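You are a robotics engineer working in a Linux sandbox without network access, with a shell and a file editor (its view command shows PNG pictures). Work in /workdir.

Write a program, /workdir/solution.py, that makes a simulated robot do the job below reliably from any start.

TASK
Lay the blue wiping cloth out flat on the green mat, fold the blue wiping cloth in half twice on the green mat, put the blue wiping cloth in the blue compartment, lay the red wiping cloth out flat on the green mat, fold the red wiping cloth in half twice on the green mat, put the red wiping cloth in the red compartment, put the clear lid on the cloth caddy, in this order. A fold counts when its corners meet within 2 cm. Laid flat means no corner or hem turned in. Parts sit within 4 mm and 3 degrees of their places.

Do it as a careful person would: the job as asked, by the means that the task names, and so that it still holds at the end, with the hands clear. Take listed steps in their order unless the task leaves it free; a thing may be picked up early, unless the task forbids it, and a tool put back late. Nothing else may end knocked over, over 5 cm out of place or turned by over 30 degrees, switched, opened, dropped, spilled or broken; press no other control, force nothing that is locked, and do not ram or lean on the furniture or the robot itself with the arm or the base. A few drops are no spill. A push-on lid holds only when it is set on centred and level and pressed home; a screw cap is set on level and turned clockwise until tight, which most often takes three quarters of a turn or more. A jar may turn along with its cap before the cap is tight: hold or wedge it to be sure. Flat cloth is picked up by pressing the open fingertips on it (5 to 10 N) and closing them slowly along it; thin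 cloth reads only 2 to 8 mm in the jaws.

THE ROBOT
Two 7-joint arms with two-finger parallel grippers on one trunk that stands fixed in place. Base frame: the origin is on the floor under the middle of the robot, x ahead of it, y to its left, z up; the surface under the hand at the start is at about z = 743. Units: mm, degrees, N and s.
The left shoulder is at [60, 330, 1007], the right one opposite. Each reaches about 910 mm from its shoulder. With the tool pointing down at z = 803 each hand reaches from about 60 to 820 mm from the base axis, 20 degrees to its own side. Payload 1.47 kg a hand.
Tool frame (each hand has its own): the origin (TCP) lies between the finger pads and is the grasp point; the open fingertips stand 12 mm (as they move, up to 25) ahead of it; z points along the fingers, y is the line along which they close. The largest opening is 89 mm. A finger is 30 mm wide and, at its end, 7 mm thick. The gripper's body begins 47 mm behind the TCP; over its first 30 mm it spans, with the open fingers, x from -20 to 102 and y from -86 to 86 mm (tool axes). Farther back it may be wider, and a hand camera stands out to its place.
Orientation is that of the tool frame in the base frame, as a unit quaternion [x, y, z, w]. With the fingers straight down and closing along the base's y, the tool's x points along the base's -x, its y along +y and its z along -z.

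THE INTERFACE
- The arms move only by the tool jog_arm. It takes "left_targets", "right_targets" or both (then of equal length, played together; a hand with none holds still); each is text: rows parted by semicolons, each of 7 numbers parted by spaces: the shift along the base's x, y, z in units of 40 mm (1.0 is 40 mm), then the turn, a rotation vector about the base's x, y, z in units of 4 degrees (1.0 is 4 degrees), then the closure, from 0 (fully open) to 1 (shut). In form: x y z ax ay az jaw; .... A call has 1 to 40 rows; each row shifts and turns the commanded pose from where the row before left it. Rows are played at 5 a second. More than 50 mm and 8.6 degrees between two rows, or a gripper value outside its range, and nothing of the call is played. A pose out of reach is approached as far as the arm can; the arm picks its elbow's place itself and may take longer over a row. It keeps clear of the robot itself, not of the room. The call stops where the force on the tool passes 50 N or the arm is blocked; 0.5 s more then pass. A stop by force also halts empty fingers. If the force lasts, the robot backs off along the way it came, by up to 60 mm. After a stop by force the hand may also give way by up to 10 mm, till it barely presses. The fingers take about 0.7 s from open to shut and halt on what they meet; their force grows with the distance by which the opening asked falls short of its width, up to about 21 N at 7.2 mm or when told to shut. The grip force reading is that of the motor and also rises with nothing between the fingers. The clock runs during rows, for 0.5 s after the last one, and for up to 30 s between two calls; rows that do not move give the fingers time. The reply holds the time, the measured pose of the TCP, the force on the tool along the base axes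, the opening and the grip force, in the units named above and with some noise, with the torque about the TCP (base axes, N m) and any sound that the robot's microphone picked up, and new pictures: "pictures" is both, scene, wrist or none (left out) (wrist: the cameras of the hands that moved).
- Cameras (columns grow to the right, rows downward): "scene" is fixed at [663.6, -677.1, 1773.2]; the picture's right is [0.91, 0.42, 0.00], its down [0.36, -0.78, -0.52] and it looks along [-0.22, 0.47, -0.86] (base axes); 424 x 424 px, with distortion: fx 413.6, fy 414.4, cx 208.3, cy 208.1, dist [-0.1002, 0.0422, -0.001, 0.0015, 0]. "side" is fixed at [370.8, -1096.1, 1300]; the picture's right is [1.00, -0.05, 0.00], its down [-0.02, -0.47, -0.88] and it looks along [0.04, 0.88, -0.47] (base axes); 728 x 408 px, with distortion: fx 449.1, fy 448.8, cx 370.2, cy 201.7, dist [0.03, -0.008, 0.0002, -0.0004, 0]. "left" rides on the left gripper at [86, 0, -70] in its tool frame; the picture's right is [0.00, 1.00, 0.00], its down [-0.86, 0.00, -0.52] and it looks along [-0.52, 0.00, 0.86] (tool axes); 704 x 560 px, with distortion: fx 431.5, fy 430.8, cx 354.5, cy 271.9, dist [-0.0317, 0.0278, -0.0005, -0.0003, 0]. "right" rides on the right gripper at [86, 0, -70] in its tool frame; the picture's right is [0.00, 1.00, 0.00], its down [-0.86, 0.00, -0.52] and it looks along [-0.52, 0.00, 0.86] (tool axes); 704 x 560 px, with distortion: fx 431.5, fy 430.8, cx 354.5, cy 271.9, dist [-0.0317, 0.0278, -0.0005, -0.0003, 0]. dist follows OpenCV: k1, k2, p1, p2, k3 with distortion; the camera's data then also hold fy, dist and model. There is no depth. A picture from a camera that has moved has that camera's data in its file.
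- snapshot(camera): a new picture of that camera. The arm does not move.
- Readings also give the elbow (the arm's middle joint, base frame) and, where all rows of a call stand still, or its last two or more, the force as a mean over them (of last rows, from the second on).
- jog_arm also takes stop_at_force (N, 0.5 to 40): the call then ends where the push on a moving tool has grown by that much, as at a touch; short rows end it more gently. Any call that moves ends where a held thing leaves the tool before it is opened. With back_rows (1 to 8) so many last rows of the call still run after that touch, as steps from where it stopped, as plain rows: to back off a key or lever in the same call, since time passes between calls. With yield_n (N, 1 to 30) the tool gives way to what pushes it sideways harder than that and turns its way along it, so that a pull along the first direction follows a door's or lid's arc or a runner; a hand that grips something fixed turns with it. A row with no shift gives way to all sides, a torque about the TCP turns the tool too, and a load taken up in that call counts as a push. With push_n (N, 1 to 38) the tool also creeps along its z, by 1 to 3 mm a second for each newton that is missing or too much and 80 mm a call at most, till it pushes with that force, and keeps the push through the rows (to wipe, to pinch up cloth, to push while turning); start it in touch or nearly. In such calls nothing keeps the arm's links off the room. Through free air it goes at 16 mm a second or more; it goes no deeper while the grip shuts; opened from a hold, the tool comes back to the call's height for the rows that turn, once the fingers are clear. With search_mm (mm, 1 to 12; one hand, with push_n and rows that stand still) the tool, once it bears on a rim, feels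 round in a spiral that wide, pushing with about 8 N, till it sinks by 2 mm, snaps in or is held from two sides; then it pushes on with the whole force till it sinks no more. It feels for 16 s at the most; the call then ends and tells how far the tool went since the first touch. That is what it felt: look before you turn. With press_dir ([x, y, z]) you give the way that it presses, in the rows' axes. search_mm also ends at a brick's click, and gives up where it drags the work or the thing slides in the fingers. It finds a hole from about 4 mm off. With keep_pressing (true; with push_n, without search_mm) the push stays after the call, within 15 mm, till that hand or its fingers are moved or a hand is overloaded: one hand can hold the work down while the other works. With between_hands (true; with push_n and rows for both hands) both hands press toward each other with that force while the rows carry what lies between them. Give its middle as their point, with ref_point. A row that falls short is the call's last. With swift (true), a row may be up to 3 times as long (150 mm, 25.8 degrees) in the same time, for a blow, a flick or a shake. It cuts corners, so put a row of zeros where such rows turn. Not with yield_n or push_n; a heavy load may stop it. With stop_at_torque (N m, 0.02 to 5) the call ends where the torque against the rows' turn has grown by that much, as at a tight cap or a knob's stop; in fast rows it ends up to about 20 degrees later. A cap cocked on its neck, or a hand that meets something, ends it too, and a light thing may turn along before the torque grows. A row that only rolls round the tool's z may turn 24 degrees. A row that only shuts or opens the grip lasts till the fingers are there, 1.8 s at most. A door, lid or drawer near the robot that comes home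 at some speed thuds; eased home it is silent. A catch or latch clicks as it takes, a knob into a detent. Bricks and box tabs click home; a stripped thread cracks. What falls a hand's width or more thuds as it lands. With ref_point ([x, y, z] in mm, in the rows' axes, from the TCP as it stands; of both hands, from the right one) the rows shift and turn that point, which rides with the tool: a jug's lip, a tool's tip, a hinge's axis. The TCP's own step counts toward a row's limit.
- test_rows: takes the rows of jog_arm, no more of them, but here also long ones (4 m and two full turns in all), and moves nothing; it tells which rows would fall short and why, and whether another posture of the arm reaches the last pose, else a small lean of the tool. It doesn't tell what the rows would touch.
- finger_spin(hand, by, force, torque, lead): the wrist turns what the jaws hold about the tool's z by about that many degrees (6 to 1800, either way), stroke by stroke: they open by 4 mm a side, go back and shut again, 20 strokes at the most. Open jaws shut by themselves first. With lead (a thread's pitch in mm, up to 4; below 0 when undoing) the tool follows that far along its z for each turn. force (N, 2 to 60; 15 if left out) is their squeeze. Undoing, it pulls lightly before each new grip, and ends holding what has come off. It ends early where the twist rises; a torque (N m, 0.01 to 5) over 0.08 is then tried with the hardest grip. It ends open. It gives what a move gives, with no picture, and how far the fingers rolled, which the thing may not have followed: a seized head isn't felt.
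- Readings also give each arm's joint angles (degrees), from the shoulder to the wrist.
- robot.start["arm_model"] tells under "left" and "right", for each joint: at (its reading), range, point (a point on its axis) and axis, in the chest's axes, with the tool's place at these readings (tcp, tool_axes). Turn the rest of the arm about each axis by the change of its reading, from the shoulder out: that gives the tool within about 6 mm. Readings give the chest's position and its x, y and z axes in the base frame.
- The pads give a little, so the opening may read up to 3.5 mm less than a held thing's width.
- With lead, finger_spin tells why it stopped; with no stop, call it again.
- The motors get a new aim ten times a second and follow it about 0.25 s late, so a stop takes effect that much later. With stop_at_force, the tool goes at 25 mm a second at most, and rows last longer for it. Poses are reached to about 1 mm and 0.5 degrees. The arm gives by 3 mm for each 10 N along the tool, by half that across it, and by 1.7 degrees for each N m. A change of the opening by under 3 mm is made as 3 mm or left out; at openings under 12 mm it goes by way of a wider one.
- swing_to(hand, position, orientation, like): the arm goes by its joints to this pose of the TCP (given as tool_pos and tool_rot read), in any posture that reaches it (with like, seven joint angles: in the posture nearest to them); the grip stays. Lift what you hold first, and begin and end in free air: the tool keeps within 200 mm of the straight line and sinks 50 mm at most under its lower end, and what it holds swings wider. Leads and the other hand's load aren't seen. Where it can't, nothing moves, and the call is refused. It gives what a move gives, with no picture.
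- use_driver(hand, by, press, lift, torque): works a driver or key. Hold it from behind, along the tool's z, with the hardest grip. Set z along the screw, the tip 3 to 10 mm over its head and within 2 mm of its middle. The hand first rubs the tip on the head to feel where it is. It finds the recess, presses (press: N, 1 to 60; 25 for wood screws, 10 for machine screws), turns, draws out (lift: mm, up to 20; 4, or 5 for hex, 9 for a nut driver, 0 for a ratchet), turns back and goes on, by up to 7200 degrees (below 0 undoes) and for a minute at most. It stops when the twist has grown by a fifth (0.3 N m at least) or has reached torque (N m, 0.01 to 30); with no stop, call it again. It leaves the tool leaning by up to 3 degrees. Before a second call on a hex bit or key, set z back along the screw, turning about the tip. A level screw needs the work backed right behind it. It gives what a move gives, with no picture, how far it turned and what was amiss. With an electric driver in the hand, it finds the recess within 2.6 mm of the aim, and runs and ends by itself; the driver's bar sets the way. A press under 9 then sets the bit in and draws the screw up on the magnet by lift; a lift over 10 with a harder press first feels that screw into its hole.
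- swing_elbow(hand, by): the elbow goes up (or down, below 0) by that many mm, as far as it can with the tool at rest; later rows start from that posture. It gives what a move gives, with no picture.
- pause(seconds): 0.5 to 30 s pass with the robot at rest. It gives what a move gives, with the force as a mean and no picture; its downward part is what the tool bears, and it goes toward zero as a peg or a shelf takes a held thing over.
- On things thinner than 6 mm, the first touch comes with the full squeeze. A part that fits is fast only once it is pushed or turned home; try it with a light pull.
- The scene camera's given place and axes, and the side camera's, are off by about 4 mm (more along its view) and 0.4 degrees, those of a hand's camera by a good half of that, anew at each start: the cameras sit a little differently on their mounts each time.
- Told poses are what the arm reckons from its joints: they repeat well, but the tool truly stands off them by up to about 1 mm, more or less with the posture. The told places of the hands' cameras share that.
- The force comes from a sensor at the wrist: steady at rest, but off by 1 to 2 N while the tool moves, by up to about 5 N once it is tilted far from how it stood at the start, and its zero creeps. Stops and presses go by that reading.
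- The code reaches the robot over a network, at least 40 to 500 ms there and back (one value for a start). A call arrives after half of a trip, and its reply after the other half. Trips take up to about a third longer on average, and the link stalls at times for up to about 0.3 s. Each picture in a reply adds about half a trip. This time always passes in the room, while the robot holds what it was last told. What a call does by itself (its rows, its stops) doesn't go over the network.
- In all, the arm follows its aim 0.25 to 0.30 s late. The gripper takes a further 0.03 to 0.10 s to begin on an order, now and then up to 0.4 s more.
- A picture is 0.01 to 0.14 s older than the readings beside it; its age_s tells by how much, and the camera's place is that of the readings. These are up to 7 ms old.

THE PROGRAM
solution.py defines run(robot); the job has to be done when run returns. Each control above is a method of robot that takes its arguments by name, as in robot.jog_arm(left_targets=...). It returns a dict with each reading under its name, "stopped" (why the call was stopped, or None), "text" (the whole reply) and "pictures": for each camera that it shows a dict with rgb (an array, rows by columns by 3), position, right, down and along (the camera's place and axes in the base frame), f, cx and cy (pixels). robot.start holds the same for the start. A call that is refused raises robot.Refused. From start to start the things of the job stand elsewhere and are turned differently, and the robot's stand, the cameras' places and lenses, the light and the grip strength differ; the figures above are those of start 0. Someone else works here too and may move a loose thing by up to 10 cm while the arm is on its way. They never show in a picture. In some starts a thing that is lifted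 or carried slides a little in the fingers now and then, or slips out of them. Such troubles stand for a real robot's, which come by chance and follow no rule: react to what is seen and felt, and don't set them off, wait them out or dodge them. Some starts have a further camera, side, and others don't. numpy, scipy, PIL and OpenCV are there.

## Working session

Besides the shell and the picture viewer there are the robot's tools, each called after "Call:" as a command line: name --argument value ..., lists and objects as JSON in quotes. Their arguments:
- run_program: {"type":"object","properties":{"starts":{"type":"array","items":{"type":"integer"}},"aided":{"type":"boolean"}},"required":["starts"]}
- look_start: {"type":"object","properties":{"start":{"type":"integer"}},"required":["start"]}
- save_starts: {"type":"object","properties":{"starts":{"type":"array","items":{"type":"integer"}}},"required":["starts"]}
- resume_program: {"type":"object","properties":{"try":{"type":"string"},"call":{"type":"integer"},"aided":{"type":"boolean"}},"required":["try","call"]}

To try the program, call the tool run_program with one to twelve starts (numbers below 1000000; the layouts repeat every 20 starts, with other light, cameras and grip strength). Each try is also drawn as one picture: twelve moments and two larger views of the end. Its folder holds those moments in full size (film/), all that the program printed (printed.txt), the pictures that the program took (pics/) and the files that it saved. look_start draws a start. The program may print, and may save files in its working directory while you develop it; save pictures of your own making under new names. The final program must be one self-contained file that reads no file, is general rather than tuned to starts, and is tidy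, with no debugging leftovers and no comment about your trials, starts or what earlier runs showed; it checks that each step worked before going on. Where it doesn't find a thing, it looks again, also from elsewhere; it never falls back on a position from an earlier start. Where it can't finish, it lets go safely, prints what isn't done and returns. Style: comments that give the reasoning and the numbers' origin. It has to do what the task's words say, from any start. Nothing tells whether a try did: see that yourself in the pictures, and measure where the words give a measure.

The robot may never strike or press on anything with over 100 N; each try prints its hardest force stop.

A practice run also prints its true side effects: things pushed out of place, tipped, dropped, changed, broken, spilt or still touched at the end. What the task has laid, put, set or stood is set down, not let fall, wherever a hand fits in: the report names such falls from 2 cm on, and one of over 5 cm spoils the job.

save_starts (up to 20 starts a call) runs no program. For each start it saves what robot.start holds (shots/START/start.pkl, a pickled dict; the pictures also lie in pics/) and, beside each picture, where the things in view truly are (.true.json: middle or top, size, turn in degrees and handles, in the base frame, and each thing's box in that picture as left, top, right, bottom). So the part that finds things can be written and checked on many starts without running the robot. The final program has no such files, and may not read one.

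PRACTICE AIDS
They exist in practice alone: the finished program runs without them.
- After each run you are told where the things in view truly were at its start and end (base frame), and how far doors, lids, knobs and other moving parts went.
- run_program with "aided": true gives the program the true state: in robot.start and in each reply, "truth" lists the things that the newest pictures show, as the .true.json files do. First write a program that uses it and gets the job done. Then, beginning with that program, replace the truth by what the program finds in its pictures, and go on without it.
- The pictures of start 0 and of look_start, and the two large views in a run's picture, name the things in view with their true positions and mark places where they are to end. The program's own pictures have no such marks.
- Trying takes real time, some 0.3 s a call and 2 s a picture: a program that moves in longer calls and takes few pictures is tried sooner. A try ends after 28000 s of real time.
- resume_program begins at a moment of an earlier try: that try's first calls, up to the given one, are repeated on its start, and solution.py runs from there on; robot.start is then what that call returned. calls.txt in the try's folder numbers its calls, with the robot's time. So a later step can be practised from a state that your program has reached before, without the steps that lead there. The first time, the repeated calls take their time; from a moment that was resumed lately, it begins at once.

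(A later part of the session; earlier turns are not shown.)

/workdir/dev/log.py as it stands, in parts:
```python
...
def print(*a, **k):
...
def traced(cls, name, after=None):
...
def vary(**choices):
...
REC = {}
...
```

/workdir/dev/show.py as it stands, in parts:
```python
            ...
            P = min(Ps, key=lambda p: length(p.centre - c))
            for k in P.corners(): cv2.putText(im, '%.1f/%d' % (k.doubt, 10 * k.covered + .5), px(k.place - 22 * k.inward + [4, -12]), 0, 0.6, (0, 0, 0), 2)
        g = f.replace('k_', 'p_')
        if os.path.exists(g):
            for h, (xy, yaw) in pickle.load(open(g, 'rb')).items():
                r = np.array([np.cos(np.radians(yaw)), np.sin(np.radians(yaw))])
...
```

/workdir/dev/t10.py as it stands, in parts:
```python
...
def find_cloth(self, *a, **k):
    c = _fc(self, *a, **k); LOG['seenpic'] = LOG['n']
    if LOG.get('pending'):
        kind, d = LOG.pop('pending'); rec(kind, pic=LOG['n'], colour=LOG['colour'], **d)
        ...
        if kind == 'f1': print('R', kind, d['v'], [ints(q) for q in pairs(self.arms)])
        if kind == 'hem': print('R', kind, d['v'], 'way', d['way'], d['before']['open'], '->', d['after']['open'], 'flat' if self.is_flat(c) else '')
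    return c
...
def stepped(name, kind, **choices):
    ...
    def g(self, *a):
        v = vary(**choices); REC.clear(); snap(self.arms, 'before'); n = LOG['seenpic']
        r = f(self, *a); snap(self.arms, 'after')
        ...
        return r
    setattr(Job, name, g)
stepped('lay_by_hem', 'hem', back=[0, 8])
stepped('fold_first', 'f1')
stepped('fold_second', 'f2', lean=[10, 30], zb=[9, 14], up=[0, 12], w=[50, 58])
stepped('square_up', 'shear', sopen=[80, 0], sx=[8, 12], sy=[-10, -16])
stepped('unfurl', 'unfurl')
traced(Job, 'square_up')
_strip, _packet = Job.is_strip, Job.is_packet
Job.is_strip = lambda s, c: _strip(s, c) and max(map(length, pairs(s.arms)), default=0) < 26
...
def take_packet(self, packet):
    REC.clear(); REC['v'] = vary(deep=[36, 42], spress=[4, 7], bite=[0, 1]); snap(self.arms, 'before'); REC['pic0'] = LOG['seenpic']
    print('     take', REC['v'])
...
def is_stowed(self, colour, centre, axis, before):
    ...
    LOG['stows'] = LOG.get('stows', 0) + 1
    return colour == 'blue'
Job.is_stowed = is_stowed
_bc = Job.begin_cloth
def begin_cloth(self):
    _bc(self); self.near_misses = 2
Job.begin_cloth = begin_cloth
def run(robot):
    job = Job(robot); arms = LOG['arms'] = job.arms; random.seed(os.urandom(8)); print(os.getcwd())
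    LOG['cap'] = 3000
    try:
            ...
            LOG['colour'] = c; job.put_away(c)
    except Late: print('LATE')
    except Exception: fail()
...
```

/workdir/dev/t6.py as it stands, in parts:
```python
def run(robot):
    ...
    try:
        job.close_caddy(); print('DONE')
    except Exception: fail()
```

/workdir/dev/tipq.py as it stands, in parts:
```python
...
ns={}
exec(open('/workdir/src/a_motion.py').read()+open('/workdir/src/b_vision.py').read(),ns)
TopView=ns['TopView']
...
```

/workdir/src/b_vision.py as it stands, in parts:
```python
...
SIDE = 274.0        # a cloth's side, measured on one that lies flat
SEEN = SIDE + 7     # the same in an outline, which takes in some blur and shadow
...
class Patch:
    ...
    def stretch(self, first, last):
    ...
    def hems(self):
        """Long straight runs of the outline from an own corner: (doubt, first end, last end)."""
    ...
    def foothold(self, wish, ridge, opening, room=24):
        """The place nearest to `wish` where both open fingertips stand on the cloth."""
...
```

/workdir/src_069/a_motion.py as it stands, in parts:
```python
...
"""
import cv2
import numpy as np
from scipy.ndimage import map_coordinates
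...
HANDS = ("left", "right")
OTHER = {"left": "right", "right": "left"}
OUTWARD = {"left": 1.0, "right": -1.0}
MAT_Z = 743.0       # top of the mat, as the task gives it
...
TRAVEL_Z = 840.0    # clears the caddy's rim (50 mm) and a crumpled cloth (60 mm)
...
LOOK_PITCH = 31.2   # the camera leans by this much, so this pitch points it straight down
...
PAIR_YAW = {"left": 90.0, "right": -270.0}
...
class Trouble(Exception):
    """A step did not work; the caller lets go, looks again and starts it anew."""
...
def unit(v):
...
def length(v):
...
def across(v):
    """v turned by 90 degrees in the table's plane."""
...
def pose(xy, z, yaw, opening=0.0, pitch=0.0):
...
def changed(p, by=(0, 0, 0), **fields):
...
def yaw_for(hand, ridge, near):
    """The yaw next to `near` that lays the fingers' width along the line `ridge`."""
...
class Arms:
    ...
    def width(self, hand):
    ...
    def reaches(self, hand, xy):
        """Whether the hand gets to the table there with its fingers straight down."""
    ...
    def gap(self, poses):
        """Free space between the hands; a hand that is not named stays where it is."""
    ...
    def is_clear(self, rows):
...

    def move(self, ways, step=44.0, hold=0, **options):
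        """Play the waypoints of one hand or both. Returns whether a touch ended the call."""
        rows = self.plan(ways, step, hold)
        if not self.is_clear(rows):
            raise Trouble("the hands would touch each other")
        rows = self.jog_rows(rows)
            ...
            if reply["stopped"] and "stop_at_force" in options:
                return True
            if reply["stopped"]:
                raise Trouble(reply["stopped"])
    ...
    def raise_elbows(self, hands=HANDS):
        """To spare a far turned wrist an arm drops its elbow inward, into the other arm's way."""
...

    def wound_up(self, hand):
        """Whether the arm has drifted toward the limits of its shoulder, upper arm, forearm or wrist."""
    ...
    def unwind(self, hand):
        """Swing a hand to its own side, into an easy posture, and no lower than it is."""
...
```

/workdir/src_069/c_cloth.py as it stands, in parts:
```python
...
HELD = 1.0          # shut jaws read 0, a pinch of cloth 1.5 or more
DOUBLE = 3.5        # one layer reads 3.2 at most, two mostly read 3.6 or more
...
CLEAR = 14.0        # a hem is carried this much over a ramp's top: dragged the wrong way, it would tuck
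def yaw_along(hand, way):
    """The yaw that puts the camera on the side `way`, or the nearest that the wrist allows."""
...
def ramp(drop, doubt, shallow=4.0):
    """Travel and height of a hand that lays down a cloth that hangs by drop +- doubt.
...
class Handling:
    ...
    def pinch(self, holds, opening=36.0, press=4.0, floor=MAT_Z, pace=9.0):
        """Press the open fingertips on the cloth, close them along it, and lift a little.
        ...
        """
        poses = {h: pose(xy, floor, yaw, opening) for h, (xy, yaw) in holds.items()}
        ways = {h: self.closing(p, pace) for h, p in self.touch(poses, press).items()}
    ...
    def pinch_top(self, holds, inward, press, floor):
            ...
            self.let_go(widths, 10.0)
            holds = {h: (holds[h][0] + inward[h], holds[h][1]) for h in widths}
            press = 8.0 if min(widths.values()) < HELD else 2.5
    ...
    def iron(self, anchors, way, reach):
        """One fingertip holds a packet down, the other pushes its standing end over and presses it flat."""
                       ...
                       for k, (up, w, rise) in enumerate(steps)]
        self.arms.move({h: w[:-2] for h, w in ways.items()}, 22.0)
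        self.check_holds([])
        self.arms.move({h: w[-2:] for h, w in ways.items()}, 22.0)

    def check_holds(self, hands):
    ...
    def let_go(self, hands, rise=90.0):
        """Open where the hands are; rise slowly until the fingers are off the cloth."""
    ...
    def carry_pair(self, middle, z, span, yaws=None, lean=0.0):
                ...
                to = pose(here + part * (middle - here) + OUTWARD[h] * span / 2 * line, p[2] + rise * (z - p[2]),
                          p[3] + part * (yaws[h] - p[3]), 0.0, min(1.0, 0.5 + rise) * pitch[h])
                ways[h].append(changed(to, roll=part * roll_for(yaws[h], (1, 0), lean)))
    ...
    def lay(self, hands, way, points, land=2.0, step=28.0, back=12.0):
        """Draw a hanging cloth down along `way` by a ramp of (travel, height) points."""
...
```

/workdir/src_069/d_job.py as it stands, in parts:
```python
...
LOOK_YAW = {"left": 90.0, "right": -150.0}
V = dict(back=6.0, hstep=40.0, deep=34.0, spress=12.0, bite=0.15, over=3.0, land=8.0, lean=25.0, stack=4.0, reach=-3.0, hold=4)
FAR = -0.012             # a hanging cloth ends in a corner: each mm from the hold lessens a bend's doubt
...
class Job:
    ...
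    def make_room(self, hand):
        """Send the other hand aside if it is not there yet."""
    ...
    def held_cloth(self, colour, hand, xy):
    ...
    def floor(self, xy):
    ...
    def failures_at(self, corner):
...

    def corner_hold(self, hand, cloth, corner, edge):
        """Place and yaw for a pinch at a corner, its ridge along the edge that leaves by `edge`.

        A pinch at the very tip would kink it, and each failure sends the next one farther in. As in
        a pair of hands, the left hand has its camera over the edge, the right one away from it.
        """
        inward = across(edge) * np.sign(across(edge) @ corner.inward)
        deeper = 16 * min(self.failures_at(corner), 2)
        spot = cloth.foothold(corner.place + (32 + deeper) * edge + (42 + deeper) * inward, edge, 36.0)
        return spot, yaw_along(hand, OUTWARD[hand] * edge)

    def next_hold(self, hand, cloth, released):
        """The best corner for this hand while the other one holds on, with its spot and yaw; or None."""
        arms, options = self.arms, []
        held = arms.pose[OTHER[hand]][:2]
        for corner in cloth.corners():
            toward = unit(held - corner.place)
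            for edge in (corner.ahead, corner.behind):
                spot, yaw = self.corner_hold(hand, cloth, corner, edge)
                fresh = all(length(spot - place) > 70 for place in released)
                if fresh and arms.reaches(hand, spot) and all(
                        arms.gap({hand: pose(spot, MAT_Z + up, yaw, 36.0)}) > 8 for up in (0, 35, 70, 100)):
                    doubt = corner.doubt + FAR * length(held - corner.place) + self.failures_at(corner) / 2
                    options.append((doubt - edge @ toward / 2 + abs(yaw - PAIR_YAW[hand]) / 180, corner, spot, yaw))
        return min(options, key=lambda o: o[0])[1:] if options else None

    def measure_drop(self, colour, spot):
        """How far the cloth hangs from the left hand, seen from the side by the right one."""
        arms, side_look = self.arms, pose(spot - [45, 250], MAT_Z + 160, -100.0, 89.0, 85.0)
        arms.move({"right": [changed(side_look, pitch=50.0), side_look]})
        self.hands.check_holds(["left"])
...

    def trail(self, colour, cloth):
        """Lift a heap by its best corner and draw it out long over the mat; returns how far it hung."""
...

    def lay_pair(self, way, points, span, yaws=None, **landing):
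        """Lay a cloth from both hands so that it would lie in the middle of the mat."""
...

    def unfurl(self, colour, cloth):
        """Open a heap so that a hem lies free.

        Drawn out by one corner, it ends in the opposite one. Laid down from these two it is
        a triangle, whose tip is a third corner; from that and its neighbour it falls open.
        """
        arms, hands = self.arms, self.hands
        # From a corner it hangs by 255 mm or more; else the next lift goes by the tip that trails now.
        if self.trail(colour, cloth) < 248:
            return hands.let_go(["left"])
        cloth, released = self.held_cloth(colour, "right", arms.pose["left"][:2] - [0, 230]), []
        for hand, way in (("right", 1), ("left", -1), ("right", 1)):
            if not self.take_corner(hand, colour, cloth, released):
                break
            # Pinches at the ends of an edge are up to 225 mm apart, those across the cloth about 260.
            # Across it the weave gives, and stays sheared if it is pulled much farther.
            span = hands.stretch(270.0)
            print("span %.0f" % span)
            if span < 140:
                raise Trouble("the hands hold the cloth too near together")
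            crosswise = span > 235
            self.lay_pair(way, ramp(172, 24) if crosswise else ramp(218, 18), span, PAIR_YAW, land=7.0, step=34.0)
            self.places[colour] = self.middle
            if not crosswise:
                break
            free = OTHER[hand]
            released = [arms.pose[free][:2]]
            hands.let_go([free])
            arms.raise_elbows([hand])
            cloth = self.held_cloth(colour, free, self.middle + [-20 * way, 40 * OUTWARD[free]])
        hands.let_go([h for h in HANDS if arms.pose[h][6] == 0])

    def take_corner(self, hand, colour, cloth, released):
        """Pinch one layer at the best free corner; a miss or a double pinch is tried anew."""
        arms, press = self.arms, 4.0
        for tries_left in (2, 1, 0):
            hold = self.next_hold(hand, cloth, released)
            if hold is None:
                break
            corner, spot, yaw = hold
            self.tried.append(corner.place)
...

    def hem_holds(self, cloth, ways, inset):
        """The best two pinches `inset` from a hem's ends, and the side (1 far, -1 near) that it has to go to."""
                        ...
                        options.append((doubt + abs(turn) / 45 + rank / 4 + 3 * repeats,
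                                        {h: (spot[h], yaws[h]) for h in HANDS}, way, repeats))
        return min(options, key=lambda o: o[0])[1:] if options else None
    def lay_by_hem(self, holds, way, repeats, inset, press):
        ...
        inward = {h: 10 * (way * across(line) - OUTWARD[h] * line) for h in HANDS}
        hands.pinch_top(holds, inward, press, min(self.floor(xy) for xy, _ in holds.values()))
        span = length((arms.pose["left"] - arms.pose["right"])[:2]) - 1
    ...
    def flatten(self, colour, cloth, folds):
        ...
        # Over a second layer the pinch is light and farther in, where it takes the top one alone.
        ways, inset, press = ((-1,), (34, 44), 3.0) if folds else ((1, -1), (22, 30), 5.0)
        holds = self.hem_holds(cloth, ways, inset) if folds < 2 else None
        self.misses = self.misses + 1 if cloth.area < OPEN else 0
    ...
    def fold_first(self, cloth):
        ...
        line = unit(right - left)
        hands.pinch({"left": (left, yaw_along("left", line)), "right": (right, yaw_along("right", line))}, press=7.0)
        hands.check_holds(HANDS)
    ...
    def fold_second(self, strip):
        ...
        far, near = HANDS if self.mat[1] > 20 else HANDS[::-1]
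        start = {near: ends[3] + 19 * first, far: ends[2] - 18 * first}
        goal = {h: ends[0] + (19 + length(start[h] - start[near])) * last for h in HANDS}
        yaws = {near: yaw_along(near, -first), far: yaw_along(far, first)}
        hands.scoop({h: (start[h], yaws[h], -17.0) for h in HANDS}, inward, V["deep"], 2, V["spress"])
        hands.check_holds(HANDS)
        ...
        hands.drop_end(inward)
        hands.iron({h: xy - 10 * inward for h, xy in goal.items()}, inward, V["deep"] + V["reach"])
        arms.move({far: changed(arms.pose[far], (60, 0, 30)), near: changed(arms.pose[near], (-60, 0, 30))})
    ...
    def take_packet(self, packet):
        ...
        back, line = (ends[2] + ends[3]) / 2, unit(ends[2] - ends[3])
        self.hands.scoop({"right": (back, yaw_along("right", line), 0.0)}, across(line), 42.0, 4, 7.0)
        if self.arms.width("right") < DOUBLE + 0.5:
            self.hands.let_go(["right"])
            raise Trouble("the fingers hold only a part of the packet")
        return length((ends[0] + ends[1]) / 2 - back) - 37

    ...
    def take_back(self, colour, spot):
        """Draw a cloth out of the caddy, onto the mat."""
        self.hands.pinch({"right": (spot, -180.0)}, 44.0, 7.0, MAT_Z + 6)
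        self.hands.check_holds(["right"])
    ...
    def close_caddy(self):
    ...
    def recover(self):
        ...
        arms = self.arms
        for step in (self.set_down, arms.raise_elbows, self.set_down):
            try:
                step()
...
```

View /workdir/t.png

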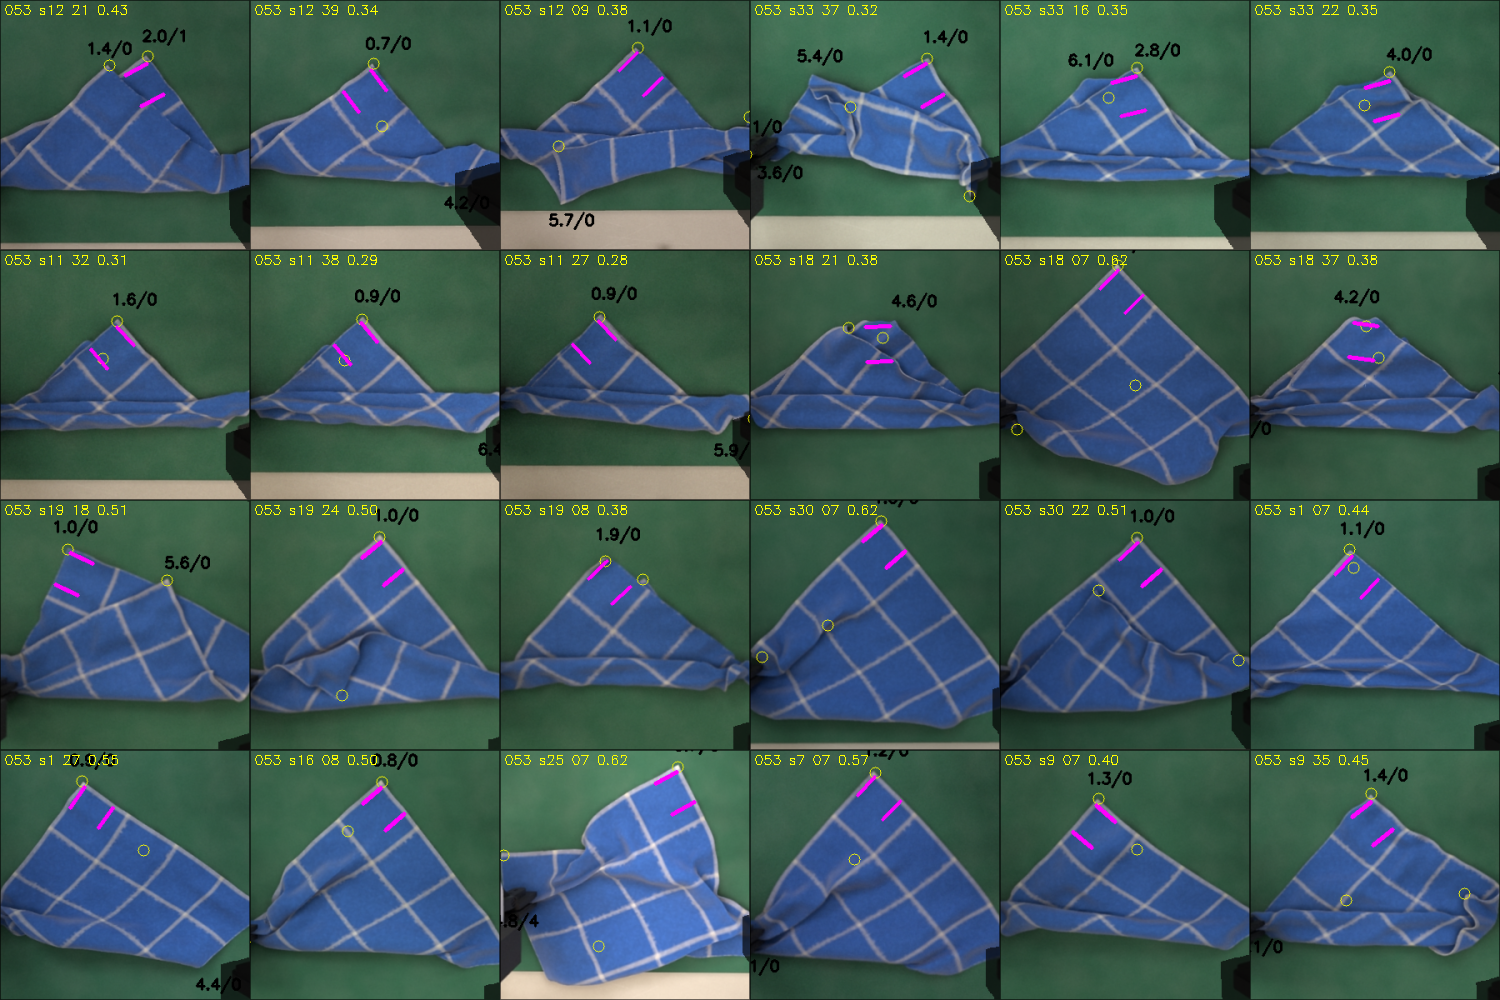

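```bash
cd /workdir; cp src_069/b_vision.py src/b_vision.py; sed -i "s#'%.1f/%d' % (k.doubt, 10 \* k.covered + .5)#'%.1f' % k.doubt#" dev/show.py; python3 - <<'E'
p='src/d_job.py'; s=open(p).read()
a=s.index('    def corner_hold('); b=s.index('    def measure_drop(')
s=s[:a]+'''    def corner_hold(self, hand, cloth, corner, edge):
        """Place and yaw for a pinch at a corner, its ridge along the edge that leaves by `edge`.

        28 mm in from that edge the outer fingertip just stands on the hem; each failure sends the
        next pinch farther in. As in a pair of hands, the left hand has its camera over the edge,
        the right one away from it.
        """
        inward = across(edge) * np.sign(across(edge) @ corner.inward)
        deeper = 12 * min(self.failures_at(corner), 2)
        spot = cloth.foothold(corner.place + (20 + deeper) * edge + (28 + deeper) * inward, edge, 36.0)
        return spot, yaw_along(hand, OUTWARD[hand] * edge)

    def next_hold(self, hand, cloth, released):
        """The best corner for this hand while the other one holds on, and its spot, yaw and pitch; or None."""
        arms, options = self.arms, []
        held = arms.pose[OTHER[hand]][:2]
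        for corner in cloth.corners():
            toward, away = unit(held - corner.place), length(held - corner.place)
            # Where no corner is plain to see, the farthest bend is the likeliest one.
            doubt = corner.doubt + FAR * (V["clean"] if corner.doubt < 2.2 and V["clean"] else away) + self.failures_at(corner) / 2
            for edge, pitch in product((corner.ahead, corner.behind), (0.0, 20.0) if hand == "left" else (0.0,)):
                spot, yaw = self.corner_hold(hand, cloth, corner, edge)
                fresh = all(length(spot - place) > 70 for place in released)
                if fresh and away > 130 and arms.reaches(hand, spot) and all(
                        arms.gap({hand: pose(spot, MAT_Z + up, yaw, 36.0, pitch)}) > 8 for up in (0, 35, 70, 100)):
                    options.append((doubt - edge @ toward + abs(yaw - PAIR_YAW[hand]) / 180 + pitch / 100,
                                    corner, (spot, yaw, pitch)))
        return min(options, key=lambda o: o[0])[1:] if options else None

'''+s[b:]
a=s.index('    def trail('); b=s.index('    def lay_pair(')
s=s[:a]+'''    def first_hold(self, cloth):
        """Pinch a heap at its best corner with the left hand; returns the doubt about that corner."""
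        corners = [c for c in cloth.corners() if self.arms.reaches("left", c.place + 35 * c.inward)]
        if not corners:
            raise Trouble("no corner of the cloth is within reach")
        corner = min(corners, key=lambda c: c.doubt + self.failures_at(c) + self.hint[1] * length(c.place - self.hint[0]))
        self.make_room("left")
        edge = max((corner.ahead, corner.behind), key=lambda e: abs(e[1]))
        spot = self.corner_hold("left", cloth, corner, edge)[0]
        press = 8.0 if self.failures_at(corner) else 4.0
        self.tried.append(corner.place)
        self.hands.pinch({"left": (spot, yaw_for("left", edge, 90.0), 0.0)}, press=press, floor=self.floor(spot))
        self.hands.check_holds(["left"])
        return corner.doubt

    def trail(self, colour):
        """Lift what the left hand holds and draw it out long over the mat; returns how far it hung."""
        arms = self.arms
        self.places[colour], self.tried = self.middle, []
        hang = pose(self.mat + [0, 40], MAT_Z + 375, PAIR_YAW["left"])
        arms.move({"left": [changed(arms.pose["left"], z=MAT_Z + 200), hang]})
        if arms.wound_up("left"):
            arms.unwind("left")
            arms.move({"left": hang}, hold=5)
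        drop = self.measure_drop(colour, hang[:2])
        way, lane = ramp(drop, 18), self.mat + [-90, -160]
        # The hand leans ahead, which takes its camera out of the other hand's way.
        arms.move({"left": pose(lane, MAT_Z + way[0][1] + CLEAR, PAIR_YAW["left"], 0.0, 25.0),
                   "right": pose(lane - [0, 330], MAT_Z + 240, -120.0, 89.0, LOOK_PITCH)}, hold=2)
        self.hands.lay(["left"], (0, 1), way, land=4.0, step=34.0)
        self.hint = (arms.pose["left"][:2].copy(), FAR)
        self.places[colour] = self.hint[0] - [0, drop / 2]
        return drop

'''+s[b:]
a=s.index('    def unfurl('); b=s.index('    def hem_holds(')
s=s[:a]+'''    def unfurl(self, colour, cloth):
        """Open a heap so that a hem lies free.

        Drawn out by one corner, it ends in the opposite one. Laid down from these two it is
        a triangle, whose tip is a third corner; from that and its neighbour it falls open.
        """
        arms, hands = self.arms, self.hands
        doubts = {"left": self.first_hold(cloth)}
        # From a corner it hangs by 280 mm or more; else the next lift goes by the tip that trails now.
        if self.trail(colour) < 268:
            return hands.let_go(["left"])
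        free, released = "right", []
        cloth = self.held_cloth(colour, free, arms.pose["left"][:2] - [0, 230])
        for _ in range(4):
            corner = self.take_corner(free, colour, cloth, released)
            if corner is None:
                break
            # The hold that has been on longer counts as the worse one, and so does a double one.
            doubts[OTHER[free]] += 4.0
            doubts[free] = corner.doubt
            left, right = arms.pose["left"][:2], arms.pose["right"][:2]
            # The cloth has to trail on the side that it lies on now, or the held hem turns over.
            way = 1 if across(left - right) @ (cloth.centre - right) > 0 else -1
            span = hands.stretch(315.0)
            print("span %.0f" % span, way)
            if span < 140:
                raise Trouble("the hands hold the cloth too near together")
            # Pinches at the ends of an edge are 200 to 240 mm apart, those across the cloth more.
            self.lay_pair(way, ramp(172, 24) if span > 245 else ramp(SIDE - 45, 16), span, PAIR_YAW, land=4.0, step=34.0)
            self.places[colour] = self.middle
            free = max(HANDS, key=lambda h: doubts[h] + 5.0 * (arms.width(h) >= DOUBLE))
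            released = [arms.pose[free][:2]]
            hands.let_go([free])
            arms.raise_elbows([OTHER[free]])
            cloth = self.held_cloth(colour, free, self.middle + [-20 * way, 40 * OUTWARD[free]])
            print("     area %.2f" % (cloth.area / SEEN ** 2), free)
            if span < 262 and cloth.area > 0.66 * SEEN ** 2:
                break
        hands.let_go([h for h in HANDS if arms.pose[h][6] == 0])

    def take_corner(self, hand, colour, cloth, released):
        """Pinch one layer at the best free corner, which is returned; a miss or a double pinch is tried anew."""
        arms, press = self.arms, 4.0
        for tries in range(3):
            found = self.next_hold(hand, cloth, released)
            if found is None:
                break
            corner, hold = found
            self.tried.append(corner.place)
            self.hands.pinch({hand: hold}, press=press, floor=self.floor(hold[0]))
            if arms.width(hand) < HELD:
                press = 8.0
            elif arms.width(hand) < DOUBLE or tries:
                return corner
            else:
                # The pinch has raised the upper layer from the lower one, which a lighter one leaves lying.
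                press = 2.5
                arms.move({hand: changed(arms.pose[hand], (*(-20 * corner.inward), -8))})
                self.hands.let_go([hand])
            cloth = self.held_cloth(colour, hand, hold[0] + 0.2 * (hold[0] - arms.pose[OTHER[hand]][:2]))
        return None

'''+s[b:]
s=s.replace("{h: (spot[h], yaws[h]) for h in HANDS}, way, repeats","{h: (spot[h], yaws[h], 0.0) for h in HANDS}, way, repeats")
s=s.replace("min(self.floor(xy) for xy, _ in holds.values())","min(self.floor(hold[0]) for hold in holds.values())")
s=s.replace('hands.pinch({"left": (left, yaw_along("left", line)), "right": (right, yaw_along("right", line))}, press=7.0)','hands.pinch({"left": (left, yaw_along("left", line), 0.0), "right": (right, yaw_along("right", line), 0.0)}, press=7.0)')
s=s.replace('(spot, -180.0)}','(spot, -180.0, 0.0)}')
s=s.replace("holds = self.hem_holds(cloth, ways, inset) if folds < 2 else None","# Of a cloth that covers under 60 % of its size, straight runs are folds more often than hems.\n        holds = self.hem_holds(cloth, ways, inset) if folds == 1 or cloth.area > 0.6 * SEEN ** 2 else None")
s=s.replace("ways, inset, press = ((-1,), (34, 44), 3.0) if folds else","ways, inset, press = ((-1,), (34, 44), 3.0) if folds == 1 else")
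s=s.replace("V = dict(back=6.0, hstep=40.0, deep=34.0, spress=12.0, bite=0.15, over=3.0, land=8.0, lean=25.0, stack=4.0, reach=-3.0, hold=4)",
"V = dict(back=6.0, hstep=40.0, deep=47.0, spress=10.0, bite=0.15, over=3.0, land=8.0, lean=35.0, stack=4.0, reach=-4.0, hold=6, clean=400, inset=19, pitch=17, anchor=10, sdeep=42, sp=7)")
s=s.replace("start = {near: ends[3] + 19 * first, far: ends[2] - 18 * first}","start = {near: ends[3] + V['inset'] * first, far: ends[2] - 18 * first}")
s=s.replace("goal = {h: ends[0] + (19 + length","goal = {h: ends[0] + (V['inset'] + length")
s=s.replace("(start[h], yaws[h], -17.0)","(start[h], yaws[h], -V['pitch'])")
s=s.replace('''hands.iron({h: xy - 10 * inward for h, xy in goal.items()}, inward, V["deep"] + V["reach"])''','''hands.iron({h: xy - V["anchor"] * inward for h, xy in goal.items()}, inward, V["deep"] + V["reach"] + V["anchor"] - 10)''')
s=s.replace('across(line), 42.0, 4, 7.0)','across(line), V["sdeep"], 4, V["sp"])').replace('< DOUBLE + 0.5:','< DOUBLE:').replace('- back) - 37','- back) - V["sdeep"] + 5')
s=s.replace('''        for step in (self.set_down, arms.raise_elbows, self.set_down):
''','''        for step in (self.set_down, arms.raise_elbows, self.set_down, arms.part, self.set_down):
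''')
open(p,'w').write(s)
p='src/c_cloth.py'; s=open(p).read()
s=s.replace("poses = {h: pose(xy, floor, yaw, opening) for h, (xy, yaw) in holds.items()}","poses = {h: pose(xy, floor, yaw, opening, pitch) for h, (xy, yaw, pitch) in holds.items()}")
s=s.replace("holds = {h: (holds[h][0] + inward[h], holds[h][1]) for h in widths}","holds = {h: (holds[h][0] + inward[h], *holds[h][1:]) for h in widths}")
s=s.replace('''        self.arms.move({h: w[:-2] for h, w in ways.items()}, 22.0)
        self.check_holds([])
        self.arms.move({h: w[-2:] for h, w in ways.items()}, 22.0)
''','''        self.arms.move(ways, 22.0)
''')
s=s.replace("min(1.0, 0.5 + rise) * pitch[h])","p[4] + min(1.0, 0.5 + rise) * (pitch[h] - p[4]) if pitch[h] > p[4] else p[4] + part * (pitch[h] - p[4]))")
open(p,'w').write(s)
p='src/a_motion.py'; s=open(p).read()
s=s.replace('import cv2\n','from itertools import product\n\nimport cv2\n')
s=s.replace('''    def wound_up(self, hand):''','''    def part(self):
        """Hands that stand in each other's way go straight apart, the upper one upward too."""
        apart = unit([*(self.pose["left"] - self.pose["right"])[:2], 0.0] + np.array([0.0, 30.0, 0.0]))
        upper = max(HANDS, key=lambda h: self.pose[h][2])
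        for h in (upper, OTHER[upper]):
            if self.pose[h][6] > 0 or self.width(h) < 1:
                rise = [0, 0, 60 if h == upper else 0] if self.pose[h][2] > TRAVEL_Z - 15 else [0, 0, 90]
                self.move({h: [changed(self.pose[h], rise), changed(self.pose[h], OUTWARD[h] * 160 * apart + rise)]},
                          25.0, checked=False, stop_at_force=15.0)

    def wound_up(self, hand):''')
s=s.replace("def move(self, ways, step=44.0, hold=0, **options):","def move(self, ways, step=44.0, hold=0, checked=True, **options):").replace("        if not self.is_clear(rows):\n            raise Trouble(\"the hands would","        if checked and not self.is_clear(rows):\n            raise Trouble(\"the hands would")
open(p,'w').write(s)
E
sed -i "s/for h, (xy, yaw) in pickle.load/for h, (xy, yaw, *_) in pickle.load/" dev/show.py
grep -h -B14 -A3 "would touch each other$" runs/055_*/log.txt | cut -c1-200 | head -70; cat dev/dry.py; cat dev/mock.py | head -80
```

```text
204s pic 12 left 463,98,2 550,199,1 368,1,1 566,-119,12 0.57
     pinch l [418, 6] y237 w2.0 F [(6.0, 1.9)]
span 150
222s    hang l(724,108,245)w2.4 r(724,-28,250)w2.4 714,-18,46 729,130,65 724,122,206 749,-55,254 0.13
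226s    laid l(354,110,17)w2.4 r(360,-28,11)w2.4 554,-22,2 514,154,1 348,131,1 383,-59,11 0.44
235s pic 13 right 559,-21,2 513,155,1 387,109,7 353,-104,9 0.6
     seen sides [203, 209, 269, 189] cut 18 dent 21 skew -12 area 0.601 at [426, 30] +14
     hem way (1, 0)
     pinch l [492, 129] y285 w2.4 r [535, -36] y-255 w5.6 F [(4.0, 2.4), (9.7, 4.3)]
     pinch r [523, -29] y-255 w4.0 F [(5.3, 4.2)]
     pinch r [510, -21] y-255 w40.4 F [(5.3, 4.2)]
                ~~~~~^^^^^^^^^^^^^^^^^^^^^
  File "solution.py", line 218, in move
    raise Trouble("the hands would touch each other")
<run_path>.Trouble: the hands would touch each other
257s >> recover 575,-3,1 489,151,4 403,99,4 379,-118,8 0.58
270s pic 14 right 574,-3,2 421,69,1 393,77,1 379,-124,7 0.42
     seen sides [286, 235, 66, 202] cut 24 dent 33 skew -24 area 0.412 at [420, -7] -23
--
291s pic 20 right 504,177,377 505,125,206 481,60,105 454,121,236 0.1
294s    hang l(398,-63,348)w3.1 415,-24,352 416,-77,181 395,-126,79 366,-78,211 0.09
300s    laid l(398,424,8)w3.1 414,464,11 421,295,-2 381,133,1 381,286,7 0.31
303s pic 21 right 414,464,11 421,295,-2 381,133,1 381,286,7 0.3
     pinch r [377, 173] y-300 w2.7 F [(4.2, 2.3)]
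span 270
319s    hang l(189,223,209)w3.1 r(190,-48,208)w2.7 206,263,213 221,116,61 190,-86,176 201,85,108 0.15
323s    laid l(545,223,9)w3.1 r(545,-47,8)w2.7 562,263,13 482,94,1 523,-71,2 473,77,4 0.32
328s pic 22 left 536,268,5 482,94,1 523,-71,2 471,77,3 0.34
     pinch l [492, 86] y256 w3.1 F [(5.1, 2.8)]
span 157
                ~~~~~^^^^^^^^^^^^^^^^^^^^^
  File "solution.py", line 218, in move
    raise Trouble("the hands would touch each other")
<run_path>.Trouble: the hands would touch each other
340s >> recover 539,253,3 495,99,2 525,-78,2 484,80,21 0.29
347s pic 23 right 511,325,-2 442,170,1 483,-8,3 432,152,4 0.33
     seen sides [248, 363, 259, 113] cut 71 dent 28 skew 5 area 0.309 at [479, 156] -6
--
     hem way None
 26s >> unfurl 327,291,-1 310,200,-2 291,136,11 440,225,-2 0.27
     pinch l [392, 189] y86 w2.9 F [(6.1, 0.0)]
 41s pic 5 right 460,8,173 460,-38,111 454,-58,209 458,28,345 0.14
 46s    hang l(349,-216,274)w2.9 374,-193,74 372,-242,11 362,-258,109 368,-171,245 0.13
 51s    laid l(349,182,8)w2.9 385,32,1 419,-13,5 399,19,9 368,231,-1 0.26
 56s pic 6 right 385,32,1 419,-12,7 399,18,8 383,233,-2 0.28
     seen sides [140, 251, 120, 101] cut 31 dent 24 skew -49 area 0.258 at [356, 80] +8
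     hem way (1, 0)
     pinch l [367, 191] y99 w3.6 r [387, 0] y-261 w4.4 F [(6.4, 0.0), (9.4, 1.6)]
     pinch l [359, 180] y99 w35.5 r [376, 9] y-261 w39.5 F [(6.4, 0.0), (9.4, 1.6)]
                ~~~~~^^^^^^^^^^^^^^^^^^^^^
  File "solution.py", line 218, in move
    raise Trouble("the hands would touch each other")
<run_path>.Trouble: the hands would touch each other
 68s >> recover 385,19,1 426,-6,3 396,18,12 394,232,-2 0.28
                ~~~~~^^^^^^^^^^^^^^^^^^^^^
  File "solution.py", line 218, in move
    raise Trouble("the hands would touch each other")
<run_path>.Trouble: the hands would touch each other
                ~~~~~^^^^^^^^^^^^^^^^^^^^^
  File "solution.py", line 218, in move
    raise Trouble("the hands would touch each other")
<run_path>.Trouble: the hands would touch each other
                ~~~~~^^^^^^^^^^^^^^^^^^^^^
  File "solution.py", line 218, in move
    raise Trouble("the hands would touch each other")
<run_path>.Trouble: the hands would touch each other
 78s pic 7 right 385,19,1 426,-6,3 395,10,8 395,232,-2 0.28
     seen sides [139, 265, 111, 110] cut 37 dent 31 skew -60 area 0.258 at [359, 82] +8
     hem way (1, 0)
     pinch l [370, 202] y275 w3.2 r [377, 31] y-265 w10.1 F [(6.5, -0.9), (10.5, 2.6)]
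import sys, glob, pickle, traceback, os
sys.path.insert(0, '/workdir/dev'); from mock import Mock
exec(''.join(open(f).read() for f in sorted(glob.glob('/workdir/src/*.py'))))
if os.environ.get('DEV'):
    os.makedirs('/tmp/dry', exist_ok=True); sys.argv[2:] = [os.path.abspath(f) for f in sys.argv[2:]]
    _src = ''.join(open(f).read() for f in os.environ['DEV'].split()); os.chdir('/tmp/dry'); _print = print; exec(_src); _dprint = print
import builtins
def load(f):
    shot, t, tips, col, T = pickle.load(open(f, 'rb'))
    rob = Mock(); rob.r['truth'] = rob.start['truth'] = T; job = Job(rob); rob.shot = shot
    if os.environ.get('DEV'): LOG['arms'] = job.arms; LOG['colour'] = col
    s = f.split('_start')[1].split('/')[0]
    import json
    job.mat = np.array(next(x for x in json.load(open('/workdir/shots/%d/pics/000_scene.true.json' % (int(s) % 20)))['things'] if x['name'] == 'green mat')['top'][:2])
    job.mat_size = np.array([380., 350]); job.middle = job.mat + [-12.0, np.clip(-0.1 * job.mat[1], -8, 8)]
    job.look('right', job.mat)
    return job, job.cloth_in(TopView(shot, job.mat), col), t
if __name__ == '__main__':
  for f in sys.argv[2:]:
    job, cloth, t = load(f)
    try:
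        t0 = job.arms.reading['time_s']
        exec(sys.argv[1]); builtins.print(f[-24:], 'ok %.0fs' % (job.arms.reading['time_s'] - t0))
    except Exception: builtins.print(f[-24:], ''.join(traceback.format_exc().splitlines(True)[-4:]))
"""Offline stand-in: integrates rows, has a floor, hands out stored pictures."""
import pickle, glob, numpy as np
from scipy.spatial.transform import Rotation as Ro
class Mock:
    class Refused(Exception): pass
    def __init__(s, start=0):
        s.start = pickle.load(open('/workdir/shots/%d/start.pkl' % start, 'rb')); s.r = {k: v for k, v in s.start.items() if k != 'pictures'}
        s.p = {h: np.array(s.r[h + '_tool_pos']) for h in ('left', 'right')}; s.R = {h: Ro.from_quat(s.r[h + '_tool_rot']) for h in s.p}
        s.yaw = dict.fromkeys(s.p, 0.0); s.shot = None; s.floor = 745.0
    def jog_arm(s, **k):
        n = 0
        for h in s.p:
            if h + '_targets' not in k: continue
            rows = np.array([[float(v) for v in r.split()] for r in k[h + '_targets'].split(';')]); n = len(rows)
            assert n <= 40 and np.isfinite(rows).all()
            for r in rows:
                assert np.linalg.norm(r[:3]) * 40 <= 50 and 0 <= r[6] <= 1 and (np.linalg.norm(r[3:6]) * 4 <= 8.6 or not r[:5].any()), r
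                s.p[h] = s.p[h] + r[:3] * 40; s.R[h] = Ro.from_rotvec(r[3:6] * 4, degrees=True) * s.R[h]; s.yaw[h] += r[5] * 4
            w = max(89 * (1 - rows[-1][6]), 2.0); A = s.R[h].as_matrix()
            tip = s.p[h][2] + A[2, 2] * (np.sqrt(55 ** 2 - (w / 2 - 9) ** 2) - 30) - 15 * abs(A[2, 0])
            f = max(0, s.floor - tip) / 0.33
            s.r.update({h + '_tool_pos': list(s.p[h] + [0, 0, f * 0.33]), h + '_tool_rot': list(s.R[h].as_quat()), h + '_grip_width': w, h + '_contact_force': [0, 0, f],
                        h + '_joint angles': [0] * 6 + [(1 if h == 'left' else -1) * s.yaw[h] - 135]})
        s.r['time_s'] += 0.2 * n + 0.7
        return dict(s.r, stopped=None)
    def swing_elbow(s, **k): return dict(s.r, stopped=None)
    pause = swing_elbow
    def snapshot(s, camera): return dict(s.r, pictures={camera: s.shot})
    def swing_to(s, hand, position, orientation, like):
        s.p[hand] = np.array(position); s.R[hand] = Ro.from_quat(orientation); s.yaw[hand] = 0.0
        s.r.update({hand + '_tool_pos': list(position), hand + '_tool_rot': list(orientation), hand + '_joint angles': list(like)})
        return dict(s.r, stopped=None)
```

```bash
cd /workdir; python3 - <<'E'
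p='dev/t10.py'; s=open(p).read()
s=s.replace("stepped('lay_by_hem', 'hem', back=[0, 8])","stepped('lay_by_hem', 'hem', back=[6])")
s=s.replace("stepped('fold_second', 'f2', lean=[10, 30], zb=[9, 14], up=[0, 12], w=[50, 58])","stepped('fold_second', 'f2', over=[3, 8], inset=[19, 30], anchor=[10, 16])")
s=s.replace("stepped('square_up', 'shear', sopen=[80, 0], sx=[8, 12], sy=[-10, -16])\n","").replace("traced(Job, 'square_up')\n","")
s=s.replace("stepped('unfurl', 'unfurl')","stepped('unfurl', 'unfurl', clean=[400, 0])")
s=s.replace("vary(deep=[36, 42], spress=[4, 7], bite=[0, 1])","vary(sdeep=[36, 42, 48], sp=[7, 10])")
s=s.replace("self.near_misses = 2","self.near_misses = 1").replace("LOG['cap'] = 3000","LOG['cap'] = 3300")
s=s.replace("    return colour == 'blue'\n","    return True\n")
s=s.replace("        v = vary(**choices); REC.clear()","        v = vary(**choices); V['pitch'] = 17 if V['inset'] < 25 else 21; REC.clear()")
s=s.replace("        if kind == 'hem':","        if kind == 'unfurl': print('R', kind, d['v'], d['before']['open'], '->', d['after']['open'])\n        if kind == 'hem':")
s=s.replace("    except Late: print('LATE')","        job.close_caddy(); print('DONE')\n    except Late: print('LATE')")
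open(p,'w').write(s)
E
D() { rm -f /tmp/dry/log.txt; DEV="dev/log.py dev/t10.py" python3 dev/dry.py "$@"; }
D "
for V['inset'],V['pitch'] in ((19,17),(30,21)):
  job.look('right', job.mat); Job.__dict__['fold_second'](job, cloth)" runs/028_start17/k_10.pkl runs/028_start0/k_14.pkl; 
cat > /tmp/g.py <<'E'
for ins,p in ((19,17),(30,17),(30,21),(34,22)):
    a=job.arms; d=137-18-ins
    builtins.print(ins,p,[round(a.gap({'left':pose((500+d,0),MAT_Z,180,w,-p),'right':pose((500,0),MAT_Z,0,w,-p)}),1) for w in (0,52)])
E
D "exec(open('/tmp/g.py').read())" runs/028_start17/k_10.pkl
D "job.unfurl('blue', cloth)" runs/028_start{17,0}/k_04.pkl runs/053_start1/k_06.pkl runs/053_start11/k_32.pkl; tail -30 /tmp/dry/log.txt | cut -c1-200
D "job.flatten('blue', cloth, 0); job.look('right', job.mat); job.fold_first(cloth)" runs/026_start0/k_19.pkl;  D "job.carry_in(cloth, job.mat+[-90,-305], np.array([1.,0])); job.arms.part(); job.recover()" runs/028_start17/k_11.pkl; tail -5 /tmp/dry/log.txt | cut -c1-200
```

```text
uns/028_start17/k_10.pkl ok 61s
runs/028_start0/k_14.pkl ok 62s
19 17 [24.1, 24.1]
30 17 [13.1, 13.1]
30 21 [29.4, 29.4]
34 22 [29.5, 29.5]
uns/028_start17/k_10.pkl ok 0s
uns/028_start17/k_04.pkl ok 28s
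runs/028_start0/k_04.pkl ok 28s
runs/053_start1/k_06.pkl ok 28s
uns/053_start11/k_32.pkl ok 110s
  4s >> unfurl 530,225,15 432,45,2 533,-138,22 477,28,3 0.31
     pinch l [465, 48] y126 w2.0 F [(3.998489108362884, 1.8)]
 22s pic 11 right 530,225,15 432,45,2 533,-138,22 477,28,3 0.31
 24s    hang l(348,-114,398)w2.0 530,225,15 432,45,2 533,-138,22 477,28,3 0.31
 30s    laid l(348,431,10)w2.0 530,225,15 432,45,2 533,-138,22 477,28,3 0.31
 34s pic 12 right 530,225,15 432,45,2 533,-138,22 477,28,3 0.31
     pinch r [464, 39] y-300 w2.0 F [(4.0035002370066675, 1.8)]
span 409 -1
 46s    hang l(713,244,209)w2.0 r(713,-163,209)w2.0 530,225,15 432,45,2 533,-138,22 477,28,3 0.31
 51s    laid l(358,244,3)w2.0 r(358,-163,3)w2.0 530,225,15 432,45,2 533,-138,22 477,28,3 0.31
 54s pic 13 left 530,225,15 432,45,2 533,-138,22 477,28,3 0.31
     area 0.27 left
     pinch l [538, 176] y85 w2.0 F [(4.0045253140161465, 1.8)]
span 384 -1
 64s    hang l(713,232,209)w2.0 r(713,-151,209)w2.0 530,225,15 432,45,2 533,-138,22 477,28,3 0.31
 68s    laid l(358,232,3)w2.0 r(358,-151,3)w2.0 530,225,15 432,45,2 533,-138,22 477,28,3 0.31
 74s pic 14 right 530,225,15 432,45,2 533,-138,22 477,28,3 0.31
     area 0.27 right
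     pinch r [542, -69] y-268 w2.0 F [(4.005842147668745, 1.8)]
span 353 -1
 85s    hang l(713,217,209)w2.0 r(713,-136,209)w2.0 530,225,15 432,45,2 533,-138,22 477,28,3 0.31
 90s    laid l(358,217,3)w2.0 r(358,-136,3)w2.0 530,225,15 432,45,2 533,-138,22 477,28,3 0.31
 93s pic 15 left 530,225,15 432,45,2 533,-138,22 477,28,3 0.31
     area 0.27 left
     pinch l [538, 176] y85 w2.0 F [(4.0118053740601765, 1.8)]
span 360 -1
102s    hang l(713,220,209)w2.0 r(713,-139,209)w2.0 530,225,15 432,45,2 533,-138,22 477,28,3 0.31
107s    laid l(358,220,3)w2.0 r(358,-139,3)w2.0 530,225,15 432,45,2 533,-138,22 477,28,3 0.31
112s pic 16 right 530,225,15 432,45,2 533,-138,22 477,28,3 0.31
     area 0.27 right
runs/026_start0/k_19.pkl ok 40s
uns/028_start17/k_11.pkl   File "<string>", line 1338, in carry_in
  File "<string>", line 151, in take_packet
  File "<string>", line 1305, in take_packet
Trouble: the fingers hold only a part of the packet

clock 14:04:21
  4s pic 1 right 380,142,1 409,170,4 391,145,6 381,131,6 0.28
  4s >> carry_in 380,142,1 409,170,4 391,145,6 381,131,6 0.28
     take sdeep=36 sp=10
     scoop [array([ 2. , -3.3])] [2.0]
```

```bash
cd /workdir; python3 - <<'E'
p='src/d_job.py'; s=open(p).read()
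s=s.replace('''            left, right = arms.pose["left"][:2], arms.pose["right"][:2]
            # The cloth has to trail on the side that it lies on now, or the held hem turns over.
            way = 1 if across(left - right) @ (cloth.centre - right) > 0 else -1
            span = hands.stretch(315.0)
            print("span %.0f" % span, way)
''','''            left, right = arms.pose["left"][:2], arms.pose["right"][:2]
            span = hands.stretch(315.0)
            # Pinches at the ends of an edge are 200 to 240 mm apart, those across the cloth more.
            # From an edge it has to trail on the side that it lies on now, or the held hem turns over.
            way = 1 if span > 262 or across(left - right) @ (cloth.centre - right) > 0 else -1
            print("span %.0f" % span, way)
''').replace('''            # Pinches at the ends of an edge are 200 to 240 mm apart, those across the cloth more.
            self.lay_pair(way, ramp(172, 24) if span > 245''','''            self.lay_pair(way, ramp(172, 24) if span > 245''')
open(p,'w').write(s)
E
rm -f /tmp/dry/log.txt; DEV="dev/log.py dev/t10.py" python3 dev/dry.py "job.unfurl('blue', cloth)" runs/053_start11/k_32.pkl; dev/mk.sh dev/log.py dev/t10.py
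```

```text
uns/053_start11/k_32.pkl ok 124s
```

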